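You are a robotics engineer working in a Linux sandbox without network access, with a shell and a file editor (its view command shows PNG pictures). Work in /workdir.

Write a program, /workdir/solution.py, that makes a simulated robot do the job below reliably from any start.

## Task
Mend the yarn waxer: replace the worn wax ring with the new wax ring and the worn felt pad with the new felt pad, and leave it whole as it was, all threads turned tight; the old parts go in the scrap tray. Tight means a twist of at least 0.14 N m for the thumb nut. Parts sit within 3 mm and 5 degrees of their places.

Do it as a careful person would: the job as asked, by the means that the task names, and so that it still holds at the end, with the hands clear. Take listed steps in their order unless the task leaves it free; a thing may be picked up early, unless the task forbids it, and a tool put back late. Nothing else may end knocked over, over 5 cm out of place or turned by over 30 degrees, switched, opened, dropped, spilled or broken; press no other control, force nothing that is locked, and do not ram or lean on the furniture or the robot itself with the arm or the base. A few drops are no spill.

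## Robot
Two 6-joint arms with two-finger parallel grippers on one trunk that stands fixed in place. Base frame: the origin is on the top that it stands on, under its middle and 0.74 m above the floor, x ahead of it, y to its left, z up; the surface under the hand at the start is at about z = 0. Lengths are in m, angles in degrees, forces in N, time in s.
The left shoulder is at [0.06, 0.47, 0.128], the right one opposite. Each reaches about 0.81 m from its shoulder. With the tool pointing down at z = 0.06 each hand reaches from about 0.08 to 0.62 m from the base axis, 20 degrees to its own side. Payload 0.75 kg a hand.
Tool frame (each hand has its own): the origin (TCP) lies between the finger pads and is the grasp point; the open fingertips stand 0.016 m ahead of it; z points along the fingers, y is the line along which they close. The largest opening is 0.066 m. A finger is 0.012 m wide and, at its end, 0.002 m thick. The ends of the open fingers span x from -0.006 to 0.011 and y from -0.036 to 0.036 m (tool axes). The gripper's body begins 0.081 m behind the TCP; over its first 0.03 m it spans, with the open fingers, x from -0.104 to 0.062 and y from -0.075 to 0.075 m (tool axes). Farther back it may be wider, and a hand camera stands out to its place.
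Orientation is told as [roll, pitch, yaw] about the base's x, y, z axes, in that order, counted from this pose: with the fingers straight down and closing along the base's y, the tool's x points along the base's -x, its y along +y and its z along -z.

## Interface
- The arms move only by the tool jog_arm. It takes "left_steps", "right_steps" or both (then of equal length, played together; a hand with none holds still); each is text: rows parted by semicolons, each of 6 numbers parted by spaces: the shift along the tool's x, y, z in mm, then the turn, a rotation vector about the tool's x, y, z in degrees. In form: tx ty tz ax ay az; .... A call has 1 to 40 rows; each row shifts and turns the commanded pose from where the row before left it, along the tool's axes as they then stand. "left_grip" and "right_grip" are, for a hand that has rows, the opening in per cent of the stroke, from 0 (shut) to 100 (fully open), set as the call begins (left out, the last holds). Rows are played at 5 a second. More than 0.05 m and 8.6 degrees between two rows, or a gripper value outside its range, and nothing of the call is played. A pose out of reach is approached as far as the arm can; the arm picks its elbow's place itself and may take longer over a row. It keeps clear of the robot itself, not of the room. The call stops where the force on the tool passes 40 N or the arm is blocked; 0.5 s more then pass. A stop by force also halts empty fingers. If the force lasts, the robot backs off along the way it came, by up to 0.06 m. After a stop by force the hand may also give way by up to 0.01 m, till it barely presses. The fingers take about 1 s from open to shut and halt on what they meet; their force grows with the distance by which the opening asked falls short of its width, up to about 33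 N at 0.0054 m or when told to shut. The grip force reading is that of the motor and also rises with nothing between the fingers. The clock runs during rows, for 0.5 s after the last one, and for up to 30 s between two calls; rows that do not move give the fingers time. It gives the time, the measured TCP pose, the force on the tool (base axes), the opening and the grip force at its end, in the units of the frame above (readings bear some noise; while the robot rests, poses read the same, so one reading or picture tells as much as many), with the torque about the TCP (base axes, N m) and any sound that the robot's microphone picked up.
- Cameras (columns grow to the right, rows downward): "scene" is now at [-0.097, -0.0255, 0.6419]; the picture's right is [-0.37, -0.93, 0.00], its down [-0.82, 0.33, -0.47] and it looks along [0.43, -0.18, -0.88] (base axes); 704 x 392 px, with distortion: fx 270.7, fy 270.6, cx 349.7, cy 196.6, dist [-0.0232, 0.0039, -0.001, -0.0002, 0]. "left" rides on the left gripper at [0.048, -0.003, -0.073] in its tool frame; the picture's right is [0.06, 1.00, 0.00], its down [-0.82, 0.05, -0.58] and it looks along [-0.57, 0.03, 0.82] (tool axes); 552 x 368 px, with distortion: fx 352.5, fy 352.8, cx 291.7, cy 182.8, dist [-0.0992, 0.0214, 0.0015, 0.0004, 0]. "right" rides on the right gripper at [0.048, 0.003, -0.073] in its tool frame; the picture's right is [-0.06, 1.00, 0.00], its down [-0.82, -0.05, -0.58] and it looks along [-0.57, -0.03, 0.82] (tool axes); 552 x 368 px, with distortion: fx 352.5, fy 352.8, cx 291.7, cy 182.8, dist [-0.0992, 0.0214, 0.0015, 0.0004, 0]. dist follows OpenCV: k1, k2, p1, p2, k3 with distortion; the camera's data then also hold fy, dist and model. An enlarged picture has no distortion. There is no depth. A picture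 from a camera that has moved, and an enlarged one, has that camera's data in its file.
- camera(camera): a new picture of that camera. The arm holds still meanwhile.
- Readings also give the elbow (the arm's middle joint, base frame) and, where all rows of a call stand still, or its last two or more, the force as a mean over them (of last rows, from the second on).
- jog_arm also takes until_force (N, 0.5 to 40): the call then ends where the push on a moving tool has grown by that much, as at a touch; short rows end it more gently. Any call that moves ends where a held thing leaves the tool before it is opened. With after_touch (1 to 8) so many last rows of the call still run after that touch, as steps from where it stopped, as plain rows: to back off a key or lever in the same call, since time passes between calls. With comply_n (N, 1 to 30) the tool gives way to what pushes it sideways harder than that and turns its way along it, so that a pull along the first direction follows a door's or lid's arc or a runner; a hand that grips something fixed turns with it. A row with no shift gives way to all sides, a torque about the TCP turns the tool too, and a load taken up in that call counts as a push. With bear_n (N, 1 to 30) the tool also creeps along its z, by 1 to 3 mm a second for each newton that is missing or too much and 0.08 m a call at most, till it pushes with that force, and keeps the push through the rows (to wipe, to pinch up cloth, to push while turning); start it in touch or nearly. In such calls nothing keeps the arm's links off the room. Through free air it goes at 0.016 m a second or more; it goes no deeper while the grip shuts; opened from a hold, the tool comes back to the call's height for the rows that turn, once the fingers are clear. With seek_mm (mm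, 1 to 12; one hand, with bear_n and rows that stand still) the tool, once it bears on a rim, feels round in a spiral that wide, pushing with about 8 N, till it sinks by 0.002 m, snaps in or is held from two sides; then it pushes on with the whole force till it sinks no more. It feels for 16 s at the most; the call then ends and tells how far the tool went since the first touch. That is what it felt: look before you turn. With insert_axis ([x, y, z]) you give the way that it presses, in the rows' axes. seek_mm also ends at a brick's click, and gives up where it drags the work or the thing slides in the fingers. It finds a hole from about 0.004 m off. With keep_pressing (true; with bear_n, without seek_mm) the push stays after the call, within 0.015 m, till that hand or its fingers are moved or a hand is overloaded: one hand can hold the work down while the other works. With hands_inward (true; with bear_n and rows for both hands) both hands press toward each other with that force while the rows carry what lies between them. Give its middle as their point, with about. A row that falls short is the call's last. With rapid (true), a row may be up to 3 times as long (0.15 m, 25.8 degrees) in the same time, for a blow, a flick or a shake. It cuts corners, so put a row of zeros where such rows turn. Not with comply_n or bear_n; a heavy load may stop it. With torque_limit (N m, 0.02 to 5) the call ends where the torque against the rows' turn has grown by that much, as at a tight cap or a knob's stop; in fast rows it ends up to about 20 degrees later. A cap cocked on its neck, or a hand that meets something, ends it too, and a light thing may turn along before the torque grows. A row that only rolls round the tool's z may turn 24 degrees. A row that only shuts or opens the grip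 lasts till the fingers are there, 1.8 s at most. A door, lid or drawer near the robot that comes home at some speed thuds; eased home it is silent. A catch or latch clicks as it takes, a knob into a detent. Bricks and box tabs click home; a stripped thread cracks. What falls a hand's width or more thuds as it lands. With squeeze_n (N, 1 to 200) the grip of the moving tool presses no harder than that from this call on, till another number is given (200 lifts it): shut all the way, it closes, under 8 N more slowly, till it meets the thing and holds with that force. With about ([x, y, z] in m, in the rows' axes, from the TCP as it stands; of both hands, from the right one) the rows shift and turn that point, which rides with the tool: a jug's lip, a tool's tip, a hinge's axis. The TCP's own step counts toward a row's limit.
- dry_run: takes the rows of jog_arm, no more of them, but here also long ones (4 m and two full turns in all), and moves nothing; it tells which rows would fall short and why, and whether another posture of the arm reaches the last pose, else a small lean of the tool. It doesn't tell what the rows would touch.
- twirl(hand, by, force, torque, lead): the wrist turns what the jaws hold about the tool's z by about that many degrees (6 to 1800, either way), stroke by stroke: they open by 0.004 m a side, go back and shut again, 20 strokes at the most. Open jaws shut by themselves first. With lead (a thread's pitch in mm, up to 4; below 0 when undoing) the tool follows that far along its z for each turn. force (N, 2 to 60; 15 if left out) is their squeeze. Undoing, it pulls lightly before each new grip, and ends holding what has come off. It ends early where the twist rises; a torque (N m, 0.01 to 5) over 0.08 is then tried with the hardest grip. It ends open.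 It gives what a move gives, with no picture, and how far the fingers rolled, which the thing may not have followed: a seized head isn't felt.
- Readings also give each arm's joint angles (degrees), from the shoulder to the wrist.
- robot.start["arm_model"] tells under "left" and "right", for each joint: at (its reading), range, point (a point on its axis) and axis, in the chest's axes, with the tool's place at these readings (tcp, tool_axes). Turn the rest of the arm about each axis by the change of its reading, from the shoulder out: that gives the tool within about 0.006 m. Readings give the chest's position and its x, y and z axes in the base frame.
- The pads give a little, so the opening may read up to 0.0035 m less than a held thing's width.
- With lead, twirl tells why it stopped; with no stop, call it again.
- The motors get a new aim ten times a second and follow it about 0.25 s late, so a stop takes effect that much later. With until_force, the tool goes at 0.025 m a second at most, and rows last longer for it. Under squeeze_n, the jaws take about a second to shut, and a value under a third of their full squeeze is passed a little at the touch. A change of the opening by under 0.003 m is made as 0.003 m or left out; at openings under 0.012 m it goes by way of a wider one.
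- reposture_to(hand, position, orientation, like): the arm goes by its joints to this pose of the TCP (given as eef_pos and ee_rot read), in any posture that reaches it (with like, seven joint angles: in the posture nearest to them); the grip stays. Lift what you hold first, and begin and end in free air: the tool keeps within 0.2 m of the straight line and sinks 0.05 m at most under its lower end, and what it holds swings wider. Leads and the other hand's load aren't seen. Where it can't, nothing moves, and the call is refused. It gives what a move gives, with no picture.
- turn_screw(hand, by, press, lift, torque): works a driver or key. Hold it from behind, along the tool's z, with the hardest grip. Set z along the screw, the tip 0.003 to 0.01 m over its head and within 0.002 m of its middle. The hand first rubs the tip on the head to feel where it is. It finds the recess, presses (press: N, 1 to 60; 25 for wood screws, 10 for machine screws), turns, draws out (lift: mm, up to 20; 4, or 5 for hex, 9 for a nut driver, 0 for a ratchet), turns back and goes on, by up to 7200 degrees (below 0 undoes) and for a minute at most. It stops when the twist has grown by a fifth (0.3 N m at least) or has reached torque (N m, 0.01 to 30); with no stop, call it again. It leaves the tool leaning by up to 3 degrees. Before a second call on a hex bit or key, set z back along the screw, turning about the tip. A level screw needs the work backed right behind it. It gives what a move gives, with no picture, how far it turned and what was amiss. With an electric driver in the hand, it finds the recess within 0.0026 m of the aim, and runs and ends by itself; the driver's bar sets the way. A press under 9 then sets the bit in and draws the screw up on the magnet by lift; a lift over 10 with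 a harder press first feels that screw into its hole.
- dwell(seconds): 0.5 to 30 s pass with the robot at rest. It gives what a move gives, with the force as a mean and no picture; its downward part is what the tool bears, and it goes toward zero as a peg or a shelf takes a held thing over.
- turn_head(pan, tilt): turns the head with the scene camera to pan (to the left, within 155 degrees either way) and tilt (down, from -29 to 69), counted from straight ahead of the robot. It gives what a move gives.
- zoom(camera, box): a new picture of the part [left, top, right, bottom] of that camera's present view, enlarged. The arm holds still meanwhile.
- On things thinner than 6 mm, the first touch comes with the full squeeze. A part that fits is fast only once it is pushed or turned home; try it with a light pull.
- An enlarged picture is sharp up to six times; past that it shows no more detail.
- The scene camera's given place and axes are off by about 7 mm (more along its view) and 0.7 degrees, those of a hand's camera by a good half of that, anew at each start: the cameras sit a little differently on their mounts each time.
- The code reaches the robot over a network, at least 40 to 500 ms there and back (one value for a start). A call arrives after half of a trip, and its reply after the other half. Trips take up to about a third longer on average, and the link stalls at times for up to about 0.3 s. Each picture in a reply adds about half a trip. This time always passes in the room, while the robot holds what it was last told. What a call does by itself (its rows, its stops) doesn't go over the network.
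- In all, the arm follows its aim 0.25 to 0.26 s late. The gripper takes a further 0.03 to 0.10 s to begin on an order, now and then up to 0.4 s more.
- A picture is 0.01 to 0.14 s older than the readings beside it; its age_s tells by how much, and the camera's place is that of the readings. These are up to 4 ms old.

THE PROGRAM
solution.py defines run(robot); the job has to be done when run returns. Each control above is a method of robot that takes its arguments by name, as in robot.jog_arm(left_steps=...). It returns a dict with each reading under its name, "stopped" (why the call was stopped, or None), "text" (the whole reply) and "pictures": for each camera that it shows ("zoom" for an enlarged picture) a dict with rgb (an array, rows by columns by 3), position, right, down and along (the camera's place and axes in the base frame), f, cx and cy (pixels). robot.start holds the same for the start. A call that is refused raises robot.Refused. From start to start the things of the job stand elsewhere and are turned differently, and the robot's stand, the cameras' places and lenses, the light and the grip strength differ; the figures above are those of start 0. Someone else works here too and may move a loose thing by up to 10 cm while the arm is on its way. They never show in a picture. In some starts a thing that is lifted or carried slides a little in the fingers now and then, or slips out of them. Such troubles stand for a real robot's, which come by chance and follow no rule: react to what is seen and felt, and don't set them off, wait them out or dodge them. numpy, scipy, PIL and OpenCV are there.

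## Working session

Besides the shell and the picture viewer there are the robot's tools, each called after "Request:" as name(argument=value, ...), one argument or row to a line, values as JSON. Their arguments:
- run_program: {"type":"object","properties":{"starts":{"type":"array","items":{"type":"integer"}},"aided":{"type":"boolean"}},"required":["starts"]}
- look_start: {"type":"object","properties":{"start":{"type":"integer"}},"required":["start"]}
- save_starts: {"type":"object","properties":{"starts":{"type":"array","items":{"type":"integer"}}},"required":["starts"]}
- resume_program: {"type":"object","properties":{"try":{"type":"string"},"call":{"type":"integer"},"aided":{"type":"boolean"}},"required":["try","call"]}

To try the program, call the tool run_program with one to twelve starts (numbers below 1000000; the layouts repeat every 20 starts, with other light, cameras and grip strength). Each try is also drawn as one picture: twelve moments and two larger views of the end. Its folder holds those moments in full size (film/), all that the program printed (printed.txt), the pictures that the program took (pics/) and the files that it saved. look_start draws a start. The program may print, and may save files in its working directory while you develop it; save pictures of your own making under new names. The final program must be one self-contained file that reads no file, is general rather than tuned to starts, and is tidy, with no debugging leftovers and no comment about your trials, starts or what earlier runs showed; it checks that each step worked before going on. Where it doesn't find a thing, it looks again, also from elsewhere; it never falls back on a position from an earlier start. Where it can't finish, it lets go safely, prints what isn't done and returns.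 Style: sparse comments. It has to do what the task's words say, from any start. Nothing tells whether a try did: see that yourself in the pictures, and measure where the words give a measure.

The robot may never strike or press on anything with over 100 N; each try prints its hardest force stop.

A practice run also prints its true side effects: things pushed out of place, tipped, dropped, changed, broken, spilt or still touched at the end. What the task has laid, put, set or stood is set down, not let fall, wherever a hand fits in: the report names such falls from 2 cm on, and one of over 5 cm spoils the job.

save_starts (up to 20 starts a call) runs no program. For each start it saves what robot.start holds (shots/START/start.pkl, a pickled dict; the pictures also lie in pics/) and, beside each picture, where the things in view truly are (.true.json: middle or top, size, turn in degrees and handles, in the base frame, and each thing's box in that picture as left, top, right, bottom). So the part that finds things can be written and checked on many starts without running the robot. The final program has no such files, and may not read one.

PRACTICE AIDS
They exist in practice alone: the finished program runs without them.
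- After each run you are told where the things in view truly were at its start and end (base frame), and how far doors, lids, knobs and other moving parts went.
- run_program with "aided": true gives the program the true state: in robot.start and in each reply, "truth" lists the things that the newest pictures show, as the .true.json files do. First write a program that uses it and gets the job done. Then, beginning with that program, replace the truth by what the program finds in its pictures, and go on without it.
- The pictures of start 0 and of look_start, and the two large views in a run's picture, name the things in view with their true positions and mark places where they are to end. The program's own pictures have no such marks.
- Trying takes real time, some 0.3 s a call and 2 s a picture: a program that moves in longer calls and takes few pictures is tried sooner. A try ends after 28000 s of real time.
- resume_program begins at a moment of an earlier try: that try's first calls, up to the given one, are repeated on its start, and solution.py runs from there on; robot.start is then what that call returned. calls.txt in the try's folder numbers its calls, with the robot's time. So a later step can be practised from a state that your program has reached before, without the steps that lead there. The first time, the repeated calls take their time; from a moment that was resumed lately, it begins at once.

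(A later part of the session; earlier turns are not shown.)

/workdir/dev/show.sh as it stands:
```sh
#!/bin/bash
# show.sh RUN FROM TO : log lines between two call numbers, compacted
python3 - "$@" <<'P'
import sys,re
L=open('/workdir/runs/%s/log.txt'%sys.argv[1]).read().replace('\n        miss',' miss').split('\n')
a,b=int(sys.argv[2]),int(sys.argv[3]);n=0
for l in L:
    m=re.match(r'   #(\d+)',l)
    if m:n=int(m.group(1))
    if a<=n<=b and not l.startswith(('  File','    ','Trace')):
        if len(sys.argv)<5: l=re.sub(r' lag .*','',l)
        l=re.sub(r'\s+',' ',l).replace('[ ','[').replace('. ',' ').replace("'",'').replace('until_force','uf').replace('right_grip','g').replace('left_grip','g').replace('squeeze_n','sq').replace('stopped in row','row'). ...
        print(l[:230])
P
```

```bash
cd /workdir && dev/show.sh 034_start1 545 690 | cut -c1-175
```

```text
 #545 r [5.4 -2.8 13 -0.1 0.8 0.4] {uf: 12} p [267.6 -139.7 41.8] F [0.5 -0.4 2.6] tz -0.01 w 46.1/0.0 miss [-2.8 0.9 0.5]
 #546 r [-0.9 -3.1 16.4 -0.1 0 0.2] {uf: 12} p [271.4 -139.8 23.2] F [0.8 0.4 1.7] tz 0.00 w 46.1/0.1 miss [0.8 0.8 -2.1]
 #547 r [1 0.3 2.8 -0.1 -0.1 -0.1] {uf: 12} p [270.7 -140.7 20.4] F [-0.7 -0.1 2.5] tz 0.02 w 46.1/0.1 miss [0.1 -0.2 0.2]
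 #548 r [0 0 0 0 0 0.] {sq: 16, g: 0.0} p [271.6 -141.3 19.3] F [-1.4 -1.7 3.4] tz 0.03 w 28.4/16.9 
 #549 r [-5.5 0.5 -32.2 0 -1.7 -0.1] p [271.1 -141.8 41.4] F [-0.3 -0.1 -4.9] tz 0.03 w 28.4/16.1 miss [-0.4 -0.6 2 ]
 #550 camera {camera: right}
 find[550] measure_hold thumb nut 15 score 0.58 at [271.4 -142.9 23.6] moved [-0.2 0.8 -0.4] tilt 3 -true [1.5 -2.4 1.1]
 find[550] measure_hold thumb nut 1 score 0.58 at [271.5 -143.6 23.9] moved [-0.2 0.1 -0.1] tilt 0 -true [1.5 -2.6 1.4]
bring_over_stud right (after #550)
 #551 r [1.3 2.4 -114.1 -0.1 -0 -0.3] p [270.8 -140.8 153.4] F [-0.1 0.5 -3.9] tz -0.04 w 28.4/16.1 miss [-0.5 2 -2.1]
 #552 r [3.6 123.6 8.2 0.1 1.7 -16.2] p [157.3 -95.3 155.6] F [-0.8 -4.5 -2 ] tz -0.01 w 28.4/16.1 miss [-1.3 -2.2 -0.1]
 #553 r [-0.5 -3.1 15.9 -0.4 0.6 0.4] {uf: 20} p [161.2 -92.4 145.2] F [0.1 0.9 2.3] tz -0.01 w 28.4/16.3 miss [2.6 0.6 1.3]
 #554 camera {camera: right}
 find[554] measure_hold thumb nut 15 score 0.57 at [162.6 -93.8 126.9] moved [0.1 0.3 0.1] tilt 2 -true [2.7 -3.1 1.4]
 find[554] measure_hold thumb nut 1 score 0.59 at [162.6 -94 127 ] moved [0.1 0.1 0.2] tilt 1 -true [2.6 -3.1 1.5]
 waxer[554] True [159 -93.7 -0.1] tilt 0.02 -true [3 -2.7]
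 #555 r [0.5 4.2 7.2 0.5 0.7 -0.4] {uf: 12} p [157.4 -91.8 137.4] F [0.5 0.6 2 ] tz 0.03 w 28.4/15.9 miss [-1.2 1.1 -0.1]
 #556 r [0.6 -3.4 3.9 -0.2 -0.4 0.7] {uf: 12} p [159.3 -93 131.7] F [0.4 2.4 2 ] tz -0.01 w 28.4/16.0 miss [0.7 -0.1 -0.8]
 #557 r [0.1 0.8 3.5 -0.1 0 0 ] {uf: 12} p [159.4 -93.2 129.2] F [-0.3 1 1.9] tz 0.01 w 28.4/15.8 miss [0.8 -0.3 0.7]
slide right (after #557)
 #558 r [-0.3 0.7 7.9 -0.1 0.1 -0 ] {uf: 10} p [159.1 -94.1 126.8] F [-0.8 -2.4 -0.3] tz 0.00 w 28.4/16.2 STOP touch miss [0.5 -1.2 5.5]
seek right (after #558)
 #559 r [0 0 0 0 0 0.] {bear_n: 5, seek_mm: 3} p [156.7 -93.2 120.8] F [0.4 1.7 0.7] tz 0.02 w 28.4/16.0 STOP it sank and bears again, or is held from two sides 
screw_down (after #559)
grip_nut (after #559)
 #560 r [0 0 0 0 0 0.] {g: 63.54} p [156.9 -93.3 120.6] F [0.3 0.8 -0.4] tz 0.04 w 41.4/0.1 
 #561 r [0 0 0 0 0 -53.7] p [157.1 -93.4 120.7] F [-0.2 0.6 -0.1] tz 0.01 w 41.4/0.1 
 #562 r [3.9 1.7 -2.3 0.6 -0.4 0.1] p [157.1 -95.4 119.2] F [2.1 6.6 -0.1] tz 0.00 w 41.4/0.2 miss [-0.8 0.5 -1.8]
 #563 r [0.8 -0 -1.9 0.3 -0.4 0.2] p [157.3 -96.9 120.8] F [1.2 6.3 0.3] tz 0.02 w 41.4/0.0 miss [-0.6 -1 -0.2]
 #564 r [0 0 0 0 0 0.] {sq: 200, g: 0.0} p [158 -97 120.8] F [0.8 4.6 0.6] tz -0.04 w 28.1/33.3 
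 #565 r [0 -0.1 2.4 -0.2 0.1 0 ] {uf: 8} p [157.8 -97.2 120.7] F [0.6 4.5 2 ] tz 0.00 w 28.1/32.9 miss [-0.2 -0.2 0.9]
 #566 r [0 0 0.5 0 0 138 ] {torque_limit: 0.12} p [153.5 -94.7 120.4] F [0.8 8 -1.3] tz 0.07 w 28.1/32.3 
grip_nut (after #566)
 #567 r [0 0 0 0 0 0.] {g: 63.54} p [153.1 -95.1 120.1] F [-0.1 0.6 -0.5] tz -0.01 w 42.1/0.0 
 #568 r [0 0 0 0 0 -137.2] p [158.3 -97.5 120.1] F [0.5 1.4 -0.8] tz -0.06 w 42.1/0.2 
 #569 r [-3 -2.8 3.7 -1 0.9 -1.1] p [159.1 -95.1 118.3] F [-0.9 -3.8 -1.5] tz -0.04 w 42.1/0.2 miss [1.2 0.8 -2.4]
 #570 r [2 4.3 -7 0.8 -0.6 -0.1] p [157.3 -97.5 121 ] F [1.6 6.5 0.4] tz -0.02 w 42.1/0.1 miss [-0.6 -1.6 0.3]
 #571 r [-1.4 -2.6 2.8 -0.1 -0.1 0.2] p [156.9 -97.4 120.9] F [-0.8 -0.9 -0.3] tz 0.01 w 42.1/0.0 miss [-1 -1.5 0.2]
 #572 r [0 0 0 0 0 0.] {sq: 200, g: 0.0} p [157.9 -96.7 120.9] F [-1.1 -1.6 -0.8] tz 0.01 w 28.8/33.2 
 #573 r [0.3 0.3 2 -0.2 0.1 0 ] {uf: 8} p [157.9 -96.7 120.9] F [0.2 -3.1 0.2] tz 0.00 w 28.8/33.0 miss [0 0 1.]
 #574 r [0 0 0.5 0 0 138 ] {torque_limit: 0.12} p [153.9 -94.5 120.6] F [-1.2 -2.1 -0.2] tz 0.01 w 28.6/33.2 
grip_nut (after #574)
 #575 r [0 0 0 0 0 0.] {g: 63.54} p [155.7 -94.5 120.5] F [0.1 0.3 1.8] tz 0.03 w 41.8/0.0 
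 #576 r [0 0 0 0 0 -137.8] p [156.7 -96.1 120.6] F [-1.1 -2.4 -0.8] tz 0.01 w 41.8/0.1 
 #577 r [0 0 0 0 0 0.] {sq: 200, g: 0.0} p [157.4 -96.3 120.5] F [-0.8 -2.8 0.3] tz -0.01 w 28.3/33.0 
 #578 r [0 -0 1.7 -0.1 0.1 0 ] {uf: 8} p [157.4 -96.3 120.5] F [-0.3 -2.8 5.9] tz -0.04 w 28.3/32.4 miss [0 0 1.]
 #579 r [0 0 0.5 0 0 138 ] {torque_limit: 0.12} p [154.6 -94.6 120.1] F [-1 -1 -0.3] tz 0.02 w 28.3/33.3 
grip_nut (after #579)
 #580 r [0 0 0 0 0 0.] {g: 63.54} p [156.5 -95.1 119.8] F [-1.8 -3.4 -1.1] tz -0.05 w 42.1/0.1 
 #581 r [0 0 0 0 0 -137.6] p [156.8 -95.2 119.3] F [-1.4 -1.8 -0.9] tz -0.01 w 42.1/0.0 
 #582 r [0.9 -1.7 -1.6 -0.1 0.2 -0.3] p [158 -96.1 119.6] F [-1.5 -5.2 -1.3] tz -0.01 w 42.1/0.0 miss [0.1 -0.2 -0.3]
 #583 r [0 0 0 0 0 0.] {sq: 200, g: 0.0} p [157.5 -96.1 119.8] F [-2.6 -4.5 2.1] tz 0.04 w 28.6/33.2 
 #584 r [0.5 0.5 2.2 -0.2 0.1 0 ] {uf: 8} p [157.5 -96.2 119.8] F [-1.3 -3.6 5.4] tz -0.05 w 28.6/33.5 miss [-0 -0.1 1 ]
 #585 r [0 0 0.5 0 0 138 ] {torque_limit: 0.12} p [154.3 -94.4 119.1] F [-1.6 -0.9 4.2] tz -0.02 w 28.6/33.2 
grip_nut (after #585)
 #586 r [0 0 0 0 0 0.] {g: 63.54} p [153.9 -94.3 119.1] F [0.1 1.3 0.9] tz 0.01 w 41.6/0.0 
 #587 r [0 0 0 0 0 -137.4] p [159.5 -95.4 118.2] F [-1 -2.9 0.4] tz 0.01 w 41.6/0.1 
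 #588 r [-0.4 1.6 -1.3 0.1 0 -1 ] p [159.7 -96 118.3] F [-0.1 1.5 0.3] tz 0.01 w 41.6/0.0 miss [1.8 -0.1 -1.2]
 #589 r [-1.1 1.3 -1.2 0.3 -0 -0.1] p [158.2 -95.8 118 ] F [-0.7 0.7 0 ] tz -0.02 w 41.6/0.0 miss [0.3 0.1 -1.5]
 #590 r [-0.1 0.4 -1.6 0.2 -0.3 0.4] p [157.3 -95.5 118.1] F [0.5 3.6 0.5] tz 0.04 w 41.6/0.1 miss [-0.6 0.4 -1.4]
 #591 r [0 0 0 0 0 0.] {sq: 200, g: 0.0} p [156.8 -95.5 118.2] F [1.5 3 0.6] tz 0.01 w 28.3/32.6 
 #592 r [0 -0 2.4 -0.2 0.1 0 ] {uf: 8} p [156.8 -95.6 118.1] F [1.2 5.9 4.3] tz 0.00 w 28.3/32.9 miss [-0 -0.1 0.9]
 #593 r [0 0 0.5 0 0 138 ] {torque_limit: 0.12} p [155.5 -94.5 117.6] F [0.6 3 3.7] tz 0.00 w 28.3/33.0 
grip_nut (after #593)
 #594 r [0 0 0 0 0 0.] {g: 63.54} p [155.3 -94.5 117.6] F [0.2 0.3 1.3] tz 0.02 w 42.1/0.0 
 #595 r [0 0 0 0 0 -137.9] p [155 -95 117.4] F [0.6 2.5 1.2] tz 0.01 w 42.1/0.1 
 #596 r [2.9 -3.9 -4.3 0.3 -0.1 0.1] p [159 -97.2 118 ] F [-1.4 -3.2 -2.5] tz -0.04 w 42.1/0.1 miss [1.1 -1.3 -1.1]
 #597 r [-2.9 0.8 -1.5 0.3 -0.3 -0.5] p [159.8 -95.8 119.1] F [1.3 0.4 -1.3] tz -0.01 w 42.1/0.1 miss [1.9 0.1 0 ]
 #598 r [-0.5 2.5 1.2 -0.4 -0 -0.2] p [158.1 -95.1 119 ] F [1 2.5 0.7] tz 0.02 w 42.1/0.1 miss [0.2 0.8 -0.1]
 #599 r [0 0 0 0 0 0.] {sq: 200, g: 0.0} p [156.7 -95 118.9] F [0 2.1 1.5] tz 0.00 w 28.3/32.8 
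 #600 r [0.3 0.2 2.9 -0.2 0.2 0 ] {uf: 8} p [156.7 -95 118.9] F [-0.6 0.3 0.1] tz 0.00 w 28.3/33.0 miss [0 -0 1.]
 #601 r [0 0 0.5 0 0 138 ] {torque_limit: 0.12} p [155.8 -94.7 118.7] F [0.4 3.3 0.7] tz 0.04 w 28.1/32.7 
grip_nut (after #601)
 #602 r [0 0 0 0 0 0.] {g: 63.54} p [155.6 -94.9 118.3] F [0.7 3.1 1.7] tz 0.02 w 42.1/0.1 
 #603 r [0 0 0 0 0 -137.] p [156.2 -94.9 117.9] F [0.4 2.3 1.6] tz 0.04 w 42.1/0.1 
 #604 r [2.1 -1.8 -2.1 0 0.3 -0.5] p [157.3 -95.5 117.8] F [-0.5 0.5 -0.8] tz 0.00 w 42.1/0.0 miss [-0.6 0.4 -0.9]
 #605 r [0 0 0 0 0 0.] {sq: 200, g: 0.0} p [157.9 -96.9 118.1] F [0.5 0.2 0.3] tz 0.01 w 28.4/33.1 
 #606 r [0.2 0.2 2.9 -0.2 0.2 0 ] {uf: 8} p [157.9 -96.9 118 ] F [-0.6 -1.4 3.4] tz 0.04 w 28.4/33.4 miss [-0 -0 0.9]
 #607 r [0 0 0.5 0 0 138 ] {torque_limit: 0.12} p [153.6 -94.3 117.6] F [-2.1 1.4 -0.6] tz 0.02 w 28.4/32.6 
grip_nut (after #607)
 #608 r [0 0 0 0 0 0.] {g: 63.54} p [157 -95.6 117.5] F [-0.5 0.7 0.6] tz 0.02 w 41.6/0.1 
 #609 r [0 0 0 0 0 -137.8] p [157.4 -97.2 117.5] F [-2.2 -3.7 0 ] tz -0.04 w 41.6/0.1 
 #610 r [-1.8 -2.4 -2.4 0.5 -0.3 -0.4] p [158.6 -95.3 118.9] F [-1.4 -4.1 -0.1] tz 0.02 w 41.6/0.0 miss [0.7 0.6 0.6]
 #611 r [0 0 0 0 0 0.] {sq: 200, g: 0.0} p [156.7 -95.4 118.9] F [-2.9 -8 0.3] tz -0.02 w 28.4/32.3 
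 #612 r [0.5 0.6 3.1 -0.3 0.2 0 ] {uf: 8} p [156.7 -95.4 118.9] F [0.4 -0.9 -0.1] tz -0.03 w 28.4/33.4 STOP touch miss [-0 -0 1.]
 #613 r [0 0 0.5 0 0 138 ] {torque_limit: 0.12} p [155.4 -94.6 118.4] F [-0.5 0.1 4.9] tz 0.02 w 28.4/32.9 
grip_nut (after #613)
 #614 r [0 0 0 0 0 0.] {g: 63.54} p [155.3 -94.6 118.4] F [-0.5 0.8 0.3] tz 0.02 w 42.5/0.0 
 #615 r [0 0 0 0 0 -137.7] p [156.1 -95.2 118.4] F [0 -2.6 0.7] tz -0.01 w 42.5/0.1 
 #616 r [2.7 -1.2 -0.2 0.2 -0.1 0.2] p [159.5 -95.7 118.3] F [0.5 2.9 1.2] tz 0.00 w 42.5/0.1 miss [1.6 0.2 0.3]
 #617 r [-1.8 2.1 -0.1 0.1 0 -0.3] p [158.4 -95.8 118.3] F [0.8 2.3 0.2] tz 0.02 w 42.5/0.0 miss [0.5 0.1 0.3]
 #618 r [0 0 0 0 0 0.] {sq: 200, g: 0.0} p [157.3 -95.6 118.2] F [0.5 0.6 0.8] tz -0.03 w 28.4/32.5 
 #619 r [0 -0 2.3 -0.2 0.1 0 ] {uf: 8} p [157.3 -95.7 118.2] F [1.8 2.6 7.5] tz -0.05 w 28.4/32.7 miss [-0 -0.1 1 ]
 #620 r [0 0 0.5 0 0 138 ] {torque_limit: 0.12} p [155.1 -94.7 117.9] F [0.9 5 5.1] tz 0.04 w 28.4/32.7 
grip_nut (after #620)
 #621 r [0 0 0 0 0 0.] {g: 63.54} p [154.9 -94.7 117.9] F [0.2 0.4 -0.6] tz 0.00 w 41.6/0.2 
 #622 r [0 0 0 0 0 -137.6] p [155.9 -96.3 117.1] F [-0.7 -1.7 0.4] tz 0.00 w 41.6/0.0 
 #623 r [1.1 -4.6 -0.3 -0 -0.2 0.1] p [159.6 -97.1 115.8] F [-2 -3.8 -0.8] tz 0.00 w 41.6/0.0 miss [1.7 -1.2 -1.8]
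 #624 r [-3.6 1.6 -2.8 0.2 -0.2 -0.5] p [157.7 -95.7 116.3] F [-1 -3.9 -1.4] tz -0.02 w 41.6/0.0 miss [-0.2 0.2 -1.3]
 #625 r [0 0 0 0 0 0.] {sq: 200, g: 0.0} p [157.2 -95.6 116.4] F [-1.2 -4.9 0.6] tz 0.00 w 28.6/32.5 
 #626 r [0.6 0.7 3 -0.2 0.2 0 ] {uf: 8} p [157.2 -95.6 116.4] F [-0.7 -6.7 0.9] tz -0.04 w 28.6/32.7 miss [0 0 1.]
 #627 r [0 0 0.5 0 0 138 ] {torque_limit: 0.12} p [155 -94.1 115.9] F [-2.4 -6.3 2.4] tz 0.04 w 28.6/33.1 
grip_nut (after #627)
 #628 r [0 0 0 0 0 0.] {g: 63.54} p [154.7 -94.1 115.9] F [-0.4 0.7 0 ] tz 0.02 w 41.6/0.1 
 #629 r [0 0 0 0 0 -137.5] p [156.9 -93.8 115.5] F [-0.7 -0.4 1 ] tz 0.01 w 41.6/0.0 
 #630 r [2.9 0.3 -3.2 0.2 0.1 -0.3] p [157.9 -94.1 115.7] F [1 1.6 0.5] tz -0.02 w 41.6/0.1 miss [0 1.8 -1.5]
 #631 r [1.3 1 -1.6 -0.1 0 0.1] p [158.4 -94.4 115.6] F [0.9 4.1 -0.6] tz -0.01 w 41.6/0.1 miss [0.5 1.5 -1.6]
 #632 r [0.7 1.2 -1.6 -0.1 0 -0 ] p [158.3 -96.1 115.9] F [1.8 6.3 0.2] tz -0.04 w 41.6/0.1 miss [0.4 -0.2 -1.3]
 #633 r [0 0 0 0 0 0.] {sq: 200, g: 0.0} p [158.6 -97.3 115.9] F [1.4 4.9 -0.5] tz 0.04 w 28.1/33.2 
 #634 r [-0.1 -0.3 2.4 -0.1 0.1 0 ] {uf: 8} p [158.6 -97.3 115.9] F [2 7.6 1.6] tz -0.02 w 28.1/33.3 miss [0 0 1.]
 #635 r [0 0 0.5 0 0 138 ] {torque_limit: 0.12} p [152.9 -94.4 115.7] F [-0.4 8.3 0.5] tz 0.08 w 28.1/33.0 
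grip_nut (after #635)
 #636 r [0 0 0 0 0 0.] {g: 63.54} p [152.6 -94.3 115.6] F [-0.2 0.6 -0.1] tz -0.03 w 41.9/0.0 
 #637 r [0 0 0 0 0 -137.2] p [157.9 -98.5 115.6] F [-0.3 -0.4 -1.8] tz -0.01 w 41.9/0.0 
 #638 r [-3.3 -3.1 -3.4 0.8 -0.7 -0.7] p [158.6 -97.3 116.1] F [-0.3 1.1 -0.6] tz -0.02 w 41.9/0.1 miss [0.7 -1.4 -0.7]
 #639 r [-1.5 -0.2 -0.7 0.1 -0.3 -0.3] p [158.5 -95.3 118.2] F [-1 -0.9 -2.4] tz -0.01 w 41.9/0.1 miss [0.6 0.6 1.4]
 #640 r [2.1 3.1 4.1 -0.5 0.4 0.1] p [158.2 -94.8 117.2] F [1 4 1.] tz 0.00 w 41.9/0.1 miss [0.3 1.1 0.4]
 #641 r [0 0 0 0 0 0.] {sq: 200, g: 0.0} p [157 -95.6 117.2] F [0.1 3.3 -0.2] tz -0.03 w 29.0/32.6 
 #642 r [0.1 -0 2.4 -0.2 0.1 0 ] {uf: 8} p [157.1 -95.7 117.1] F [0.7 1.9 3.4] tz -0.01 w 29.0/33.1 miss [0.1 -0.1 0.9]
 #643 r [0 0 0.5 0 0 138 ] {torque_limit: 0.12} p [155.3 -94.7 116.3] F [-0.9 4.1 1.3] tz 0.01 w 29.0/33.4 
grip_nut (after #643)
 #644 r [0 0 0 0 0 0.] {g: 63.54} p [157.2 -95.5 115.7] F [1.1 2.6 1.5] tz 0.01 w 41.9/0.0 
 #645 r [0 0 0 0 0 -137.5] p [157.6 -96.7 115.7] F [-0.7 -2.4 -1 ] tz -0.03 w 41.9/0.0 
 #646 r [0 0 0 0 0 0.] {sq: 200, g: 0.0} p [157.8 -96.7 115.7] F [0.2 -1.2 -0.7] tz 0.01 w 28.1/33.1 
 #647 r [0.1 -0 2.2 -0.2 0.1 0 ] {uf: 8} p [157.8 -96.7 115.7] F [-0.1 -0.5 3 ] tz 0.01 w 28.1/33.2 miss [0 0 1.]
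 #648 r [0 0 0.5 0 0 138 ] {torque_limit: 0.12} p [154.1 -94.3 115.3] F [-0.4 4.4 2.3] tz 0.06 w 28.1/33.1 
grip_nut (after #648)
 #649 r [0 0 0 0 0 0.] {g: 63.54} p [153.9 -94.3 115.3] F [0.7 0.8 1.1] tz -0.01 w 41.9/0.0 
 #650 r [0 0 0 0 0 -137.8] p [156 -96.1 114.3] F [-0.1 -0.3 1.4] tz 0.03 w 41.9/0.1 
 #651 r [-0.3 -4.4 -3.1 -0 0.2 -0.6] p [157.7 -95.5 115.7] F [-2.3 -4.5 -0.7] tz -0.03 w 41.9/0.1 miss [-0.2 0.4 -0.3]
 #652 r [0 0 0 0 0 0.] {sq: 200, g: 0.0} p [157.3 -95.4 115.7] F [-1.5 -5.6 1.3] tz 0.03 w 28.4/33.6 
 #653 r [0.6 0.7 2.4 -0.2 0.1 0 ] {uf: 8} p [157.3 -95.4 115.7] F [-0.9 -3.6 7.7] tz 0.02 w 28.4/32.8 miss [0 -0 1.]
 #654 r [0 0 0.5 0 0 138 ] {torque_limit: 0.12} p [155.2 -94.6 115.5] F [-3.3 -6.2 -0.1] tz 0.03 w 28.4/33.6 
grip_nut (after #654)
 #655 r [0 0 0 0 0 0.] {g: 63.54} p [154.9 -94.5 115.4] F [-0.4 0.6 0 ] tz 0.00 w 42.3/0.0 
 #656 r [0 0 0 0 0 -137.4] p [160 -94.7 114.8] F [-0.4 -1.5 0.4] tz -0.01 w 42.3/0.0 
 #657 r [-0.7 2.9 -2.6 0.3 -0.2 -1 ] p [158.8 -94.4 114.5] F [0.3 1 -0.7] tz -0.01 w 42.3/0.1 miss [0.9 1.5 -1.2]
 #658 r [0.8 1.7 -1.1 0.1 -0.1 -0.2] p [158.1 -95.6 113.8] F [1.2 5.6 -0.1] tz 0.03 w 42.3/0.0 miss [0.2 0.3 -1.9]
 #659 r [0.2 0.4 -2 0.4 -0.2 -0.1] p [157.7 -97.1 115.3] F [1.3 6.6 -0.1] tz -0.04 w 42.3/0.1 miss [-0.2 -1.2 -0.4]
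 #660 r [0 0 0 0 0 0.] {sq: 200, g: 0.0} p [157.9 -96.9 115.3] F [1.3 5.8 -0.5] tz 0.03 w 28.4/33.1 
 #661 r [0 -0.1 2.4 -0.2 0.1 0 ] {uf: 8} p [157.9 -96.9 115.3] F [2.1 6.7 3.1] tz 0.02 w 28.4/33.2 miss [-0 -0 1.]
 #662 r [0 0 0.5 0 0 138 ] {torque_limit: 0.12} p [153.6 -94.5 115 ] F [-0.1 9.8 0.4] tz 0.10 w 28.4/32.9 
grip_nut (after #662)
 #663 r [0 0 0 0 0 0.] {g: 63.54} p [153.3 -94.7 114.7] F [-0.4 1 0.2] tz 0.01 w 41.4/0.0 
 #664 r [0 0 0 0 0 -137.4] p [155.4 -98 114.8] F [0.3 -0.2 -2.5] tz -0.02 w 41.4/0.2 
 #665 r [-1.3 -7.4 3.7 -0.2 0.2 -0.2] p [159.6 -93.2 114.3] F [-1.7 -4.7 -1 ] tz -0.04 w 41.4/0.0 miss [1.7 2.7 -1 ]
 #666 r [3.1 6.8 -5.1 0.2 -0.4 -0.2] p [158.5 -98.3 114.1] F [1.3 6.2 -0.2] tz -0.02 w 41.4/0.1 miss [0.6 -2.4 -1.2]
 #667 r [-5 -4.2 -2.3 0.6 -0.4 -0.3] p [159 -95.2 117.1] F [-0.8 -3.1 -1.2] tz 0.00 w 41.4/0.0 miss [1.1 0.7 1.8]
 #668 r [0 0 0 0 0 0.] {sq: 200, g: 0.0} p [156.8 -95.5 117.5] F [-0.1 -2.8 -1.3] tz -0.03 w 28.3/33.1 
 #669 r [0.8 1 2.9 -0.3 0.2 0 ] {uf: 8} p [156.8 -95.5 117.5] F [-1.3 -0.3 4.4] tz 0.03 w 28.3/32.6 miss [-0 0 1.]
 #670 r [0 0 0.5 0 0 138 ] {torque_limit: 0.12} p [155.5 -95.2 117.1] F [0.5 0.3 0.2] tz -0.21 w 28.3/32.9 STOP the torque grew by the amount asked 
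 #671 r [0 0 0 0 0 4.] p [155.4 -95.2 117.1] F [-0.2 -0.9 0.7] tz 0.20 w 28.3/33.2 
 #672 r [0 0 0 0 0 4.] p [155.4 -95.1 117.1] F [0.2 -1.3 1.2] tz 0.29 w 28.3/32.9 
 #673 r [0 0 0 0 0 0.] {g: 63.24} p [155.2 -95.1 117.1] F [-0.2 -1.8 -0.9] tz 0.01 w 41.2/0.0 
 #674 r [-0.2 1 -26.3 -0.6 -0.6 -0.1] p [155.1 -95.8 134.5] F [0.2 0 -2.3] tz -0.03 w 41.2/0.0 miss [-0.1 -0.6 -2.7]
 #675 r [0.8 -0 -21.1 -0 0 -0.1] p [154.5 -96.2 156.3] F [1.5 0.7 -2.5] tz -0.02 w 41.2/0.0 miss [-0.5 -0.4 0.7]
fasten thumb nut (after #675)
height_seen thumb nut (after #675)
look_at_waxer right (after #675)
 #676 r [61.2 -33.7 1.8 0.2 -0 -41.4] {g: 100.0} p [141.2 -163.7 160.3] F [1.5 4.8 1.6] tz -0.03 w 66.1/0.0 miss [1.8 -0.2 0.5]
 #677 camera {camera: right}
 waxer[677] True [159.3 -93.8 -0.1] tilt 0.07 -true [3.3 -1.8]
 find[677] find_on_spindle thumb nut 4 score 0.72 at [158.7 -94.7 96.7] moved [-0.5 -0.8 0.8] tilt 3 -true [2.5 -3.2 1.2]
scrap worn felt pad (after #677)
look_into_tray (after #677)
 #678 r [110.9 -106.7 2.2 0.6 0.6 79.2] {g: 100.0} p [117.7 -327.3 163.1] F [0.8 2.6 1.8] tz 0.01 w 66.1/0.1 miss [3.3 0 2.7]
 #679 camera {camera: right}
 tray[679] True [220 -335.] -true [0 -2.]
 find[679] identify worn felt pad 5 score 0.97 at [200.5 -315.8 4.8] moved [-2.5 -2.5 0.8] tilt 0 -true [0.5 -0.8 0.3]
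 find[679] identify worn felt pad 48 score 0.97 at [201.2 -315.8 3.6] moved [-1.8 -4.1 -3.6] tilt 1 -true [1.2 -0.7 -0.9]
scrap worn wax ring (after #679)
look_into_tray (after #679)
 #680 r [1.1 0.6 5.5 1.9 0.4 -0.4] {g: 100.0} p [117.1 -327.5 159.1] F [0.9 -0.5 1.8] tz 0.01 w 66.1/0.0 miss [0.1 0.7 -1.4]
 #681 camera {camera: right}
 tray[681] True [220 -335.] -true [0 -2.]
 find[681] identify worn wax ring 5 score 0.71 at [192.4 -359.1 2.2] moved [0.7 -0 -1.8] tilt 1 -true [1.3 -1.1 -1.8]
 find[681] identify worn wax ring 48 score 0.78 at [196.5 -359 -1.8] moved [4.8 -2.7 -10 ] tilt 10 -true [4.2 -1.7 -6 ]
 #682 r [-194.6 -118.5 -59.8 -4 -0.4 -4.6] p [304.8 -456.7 208.2] F [-3.7 0.4 -2.4] tz -0.02 w 66.1/0.1 miss [7.6 11.6 -3 ]
real 739 cpu 40
```

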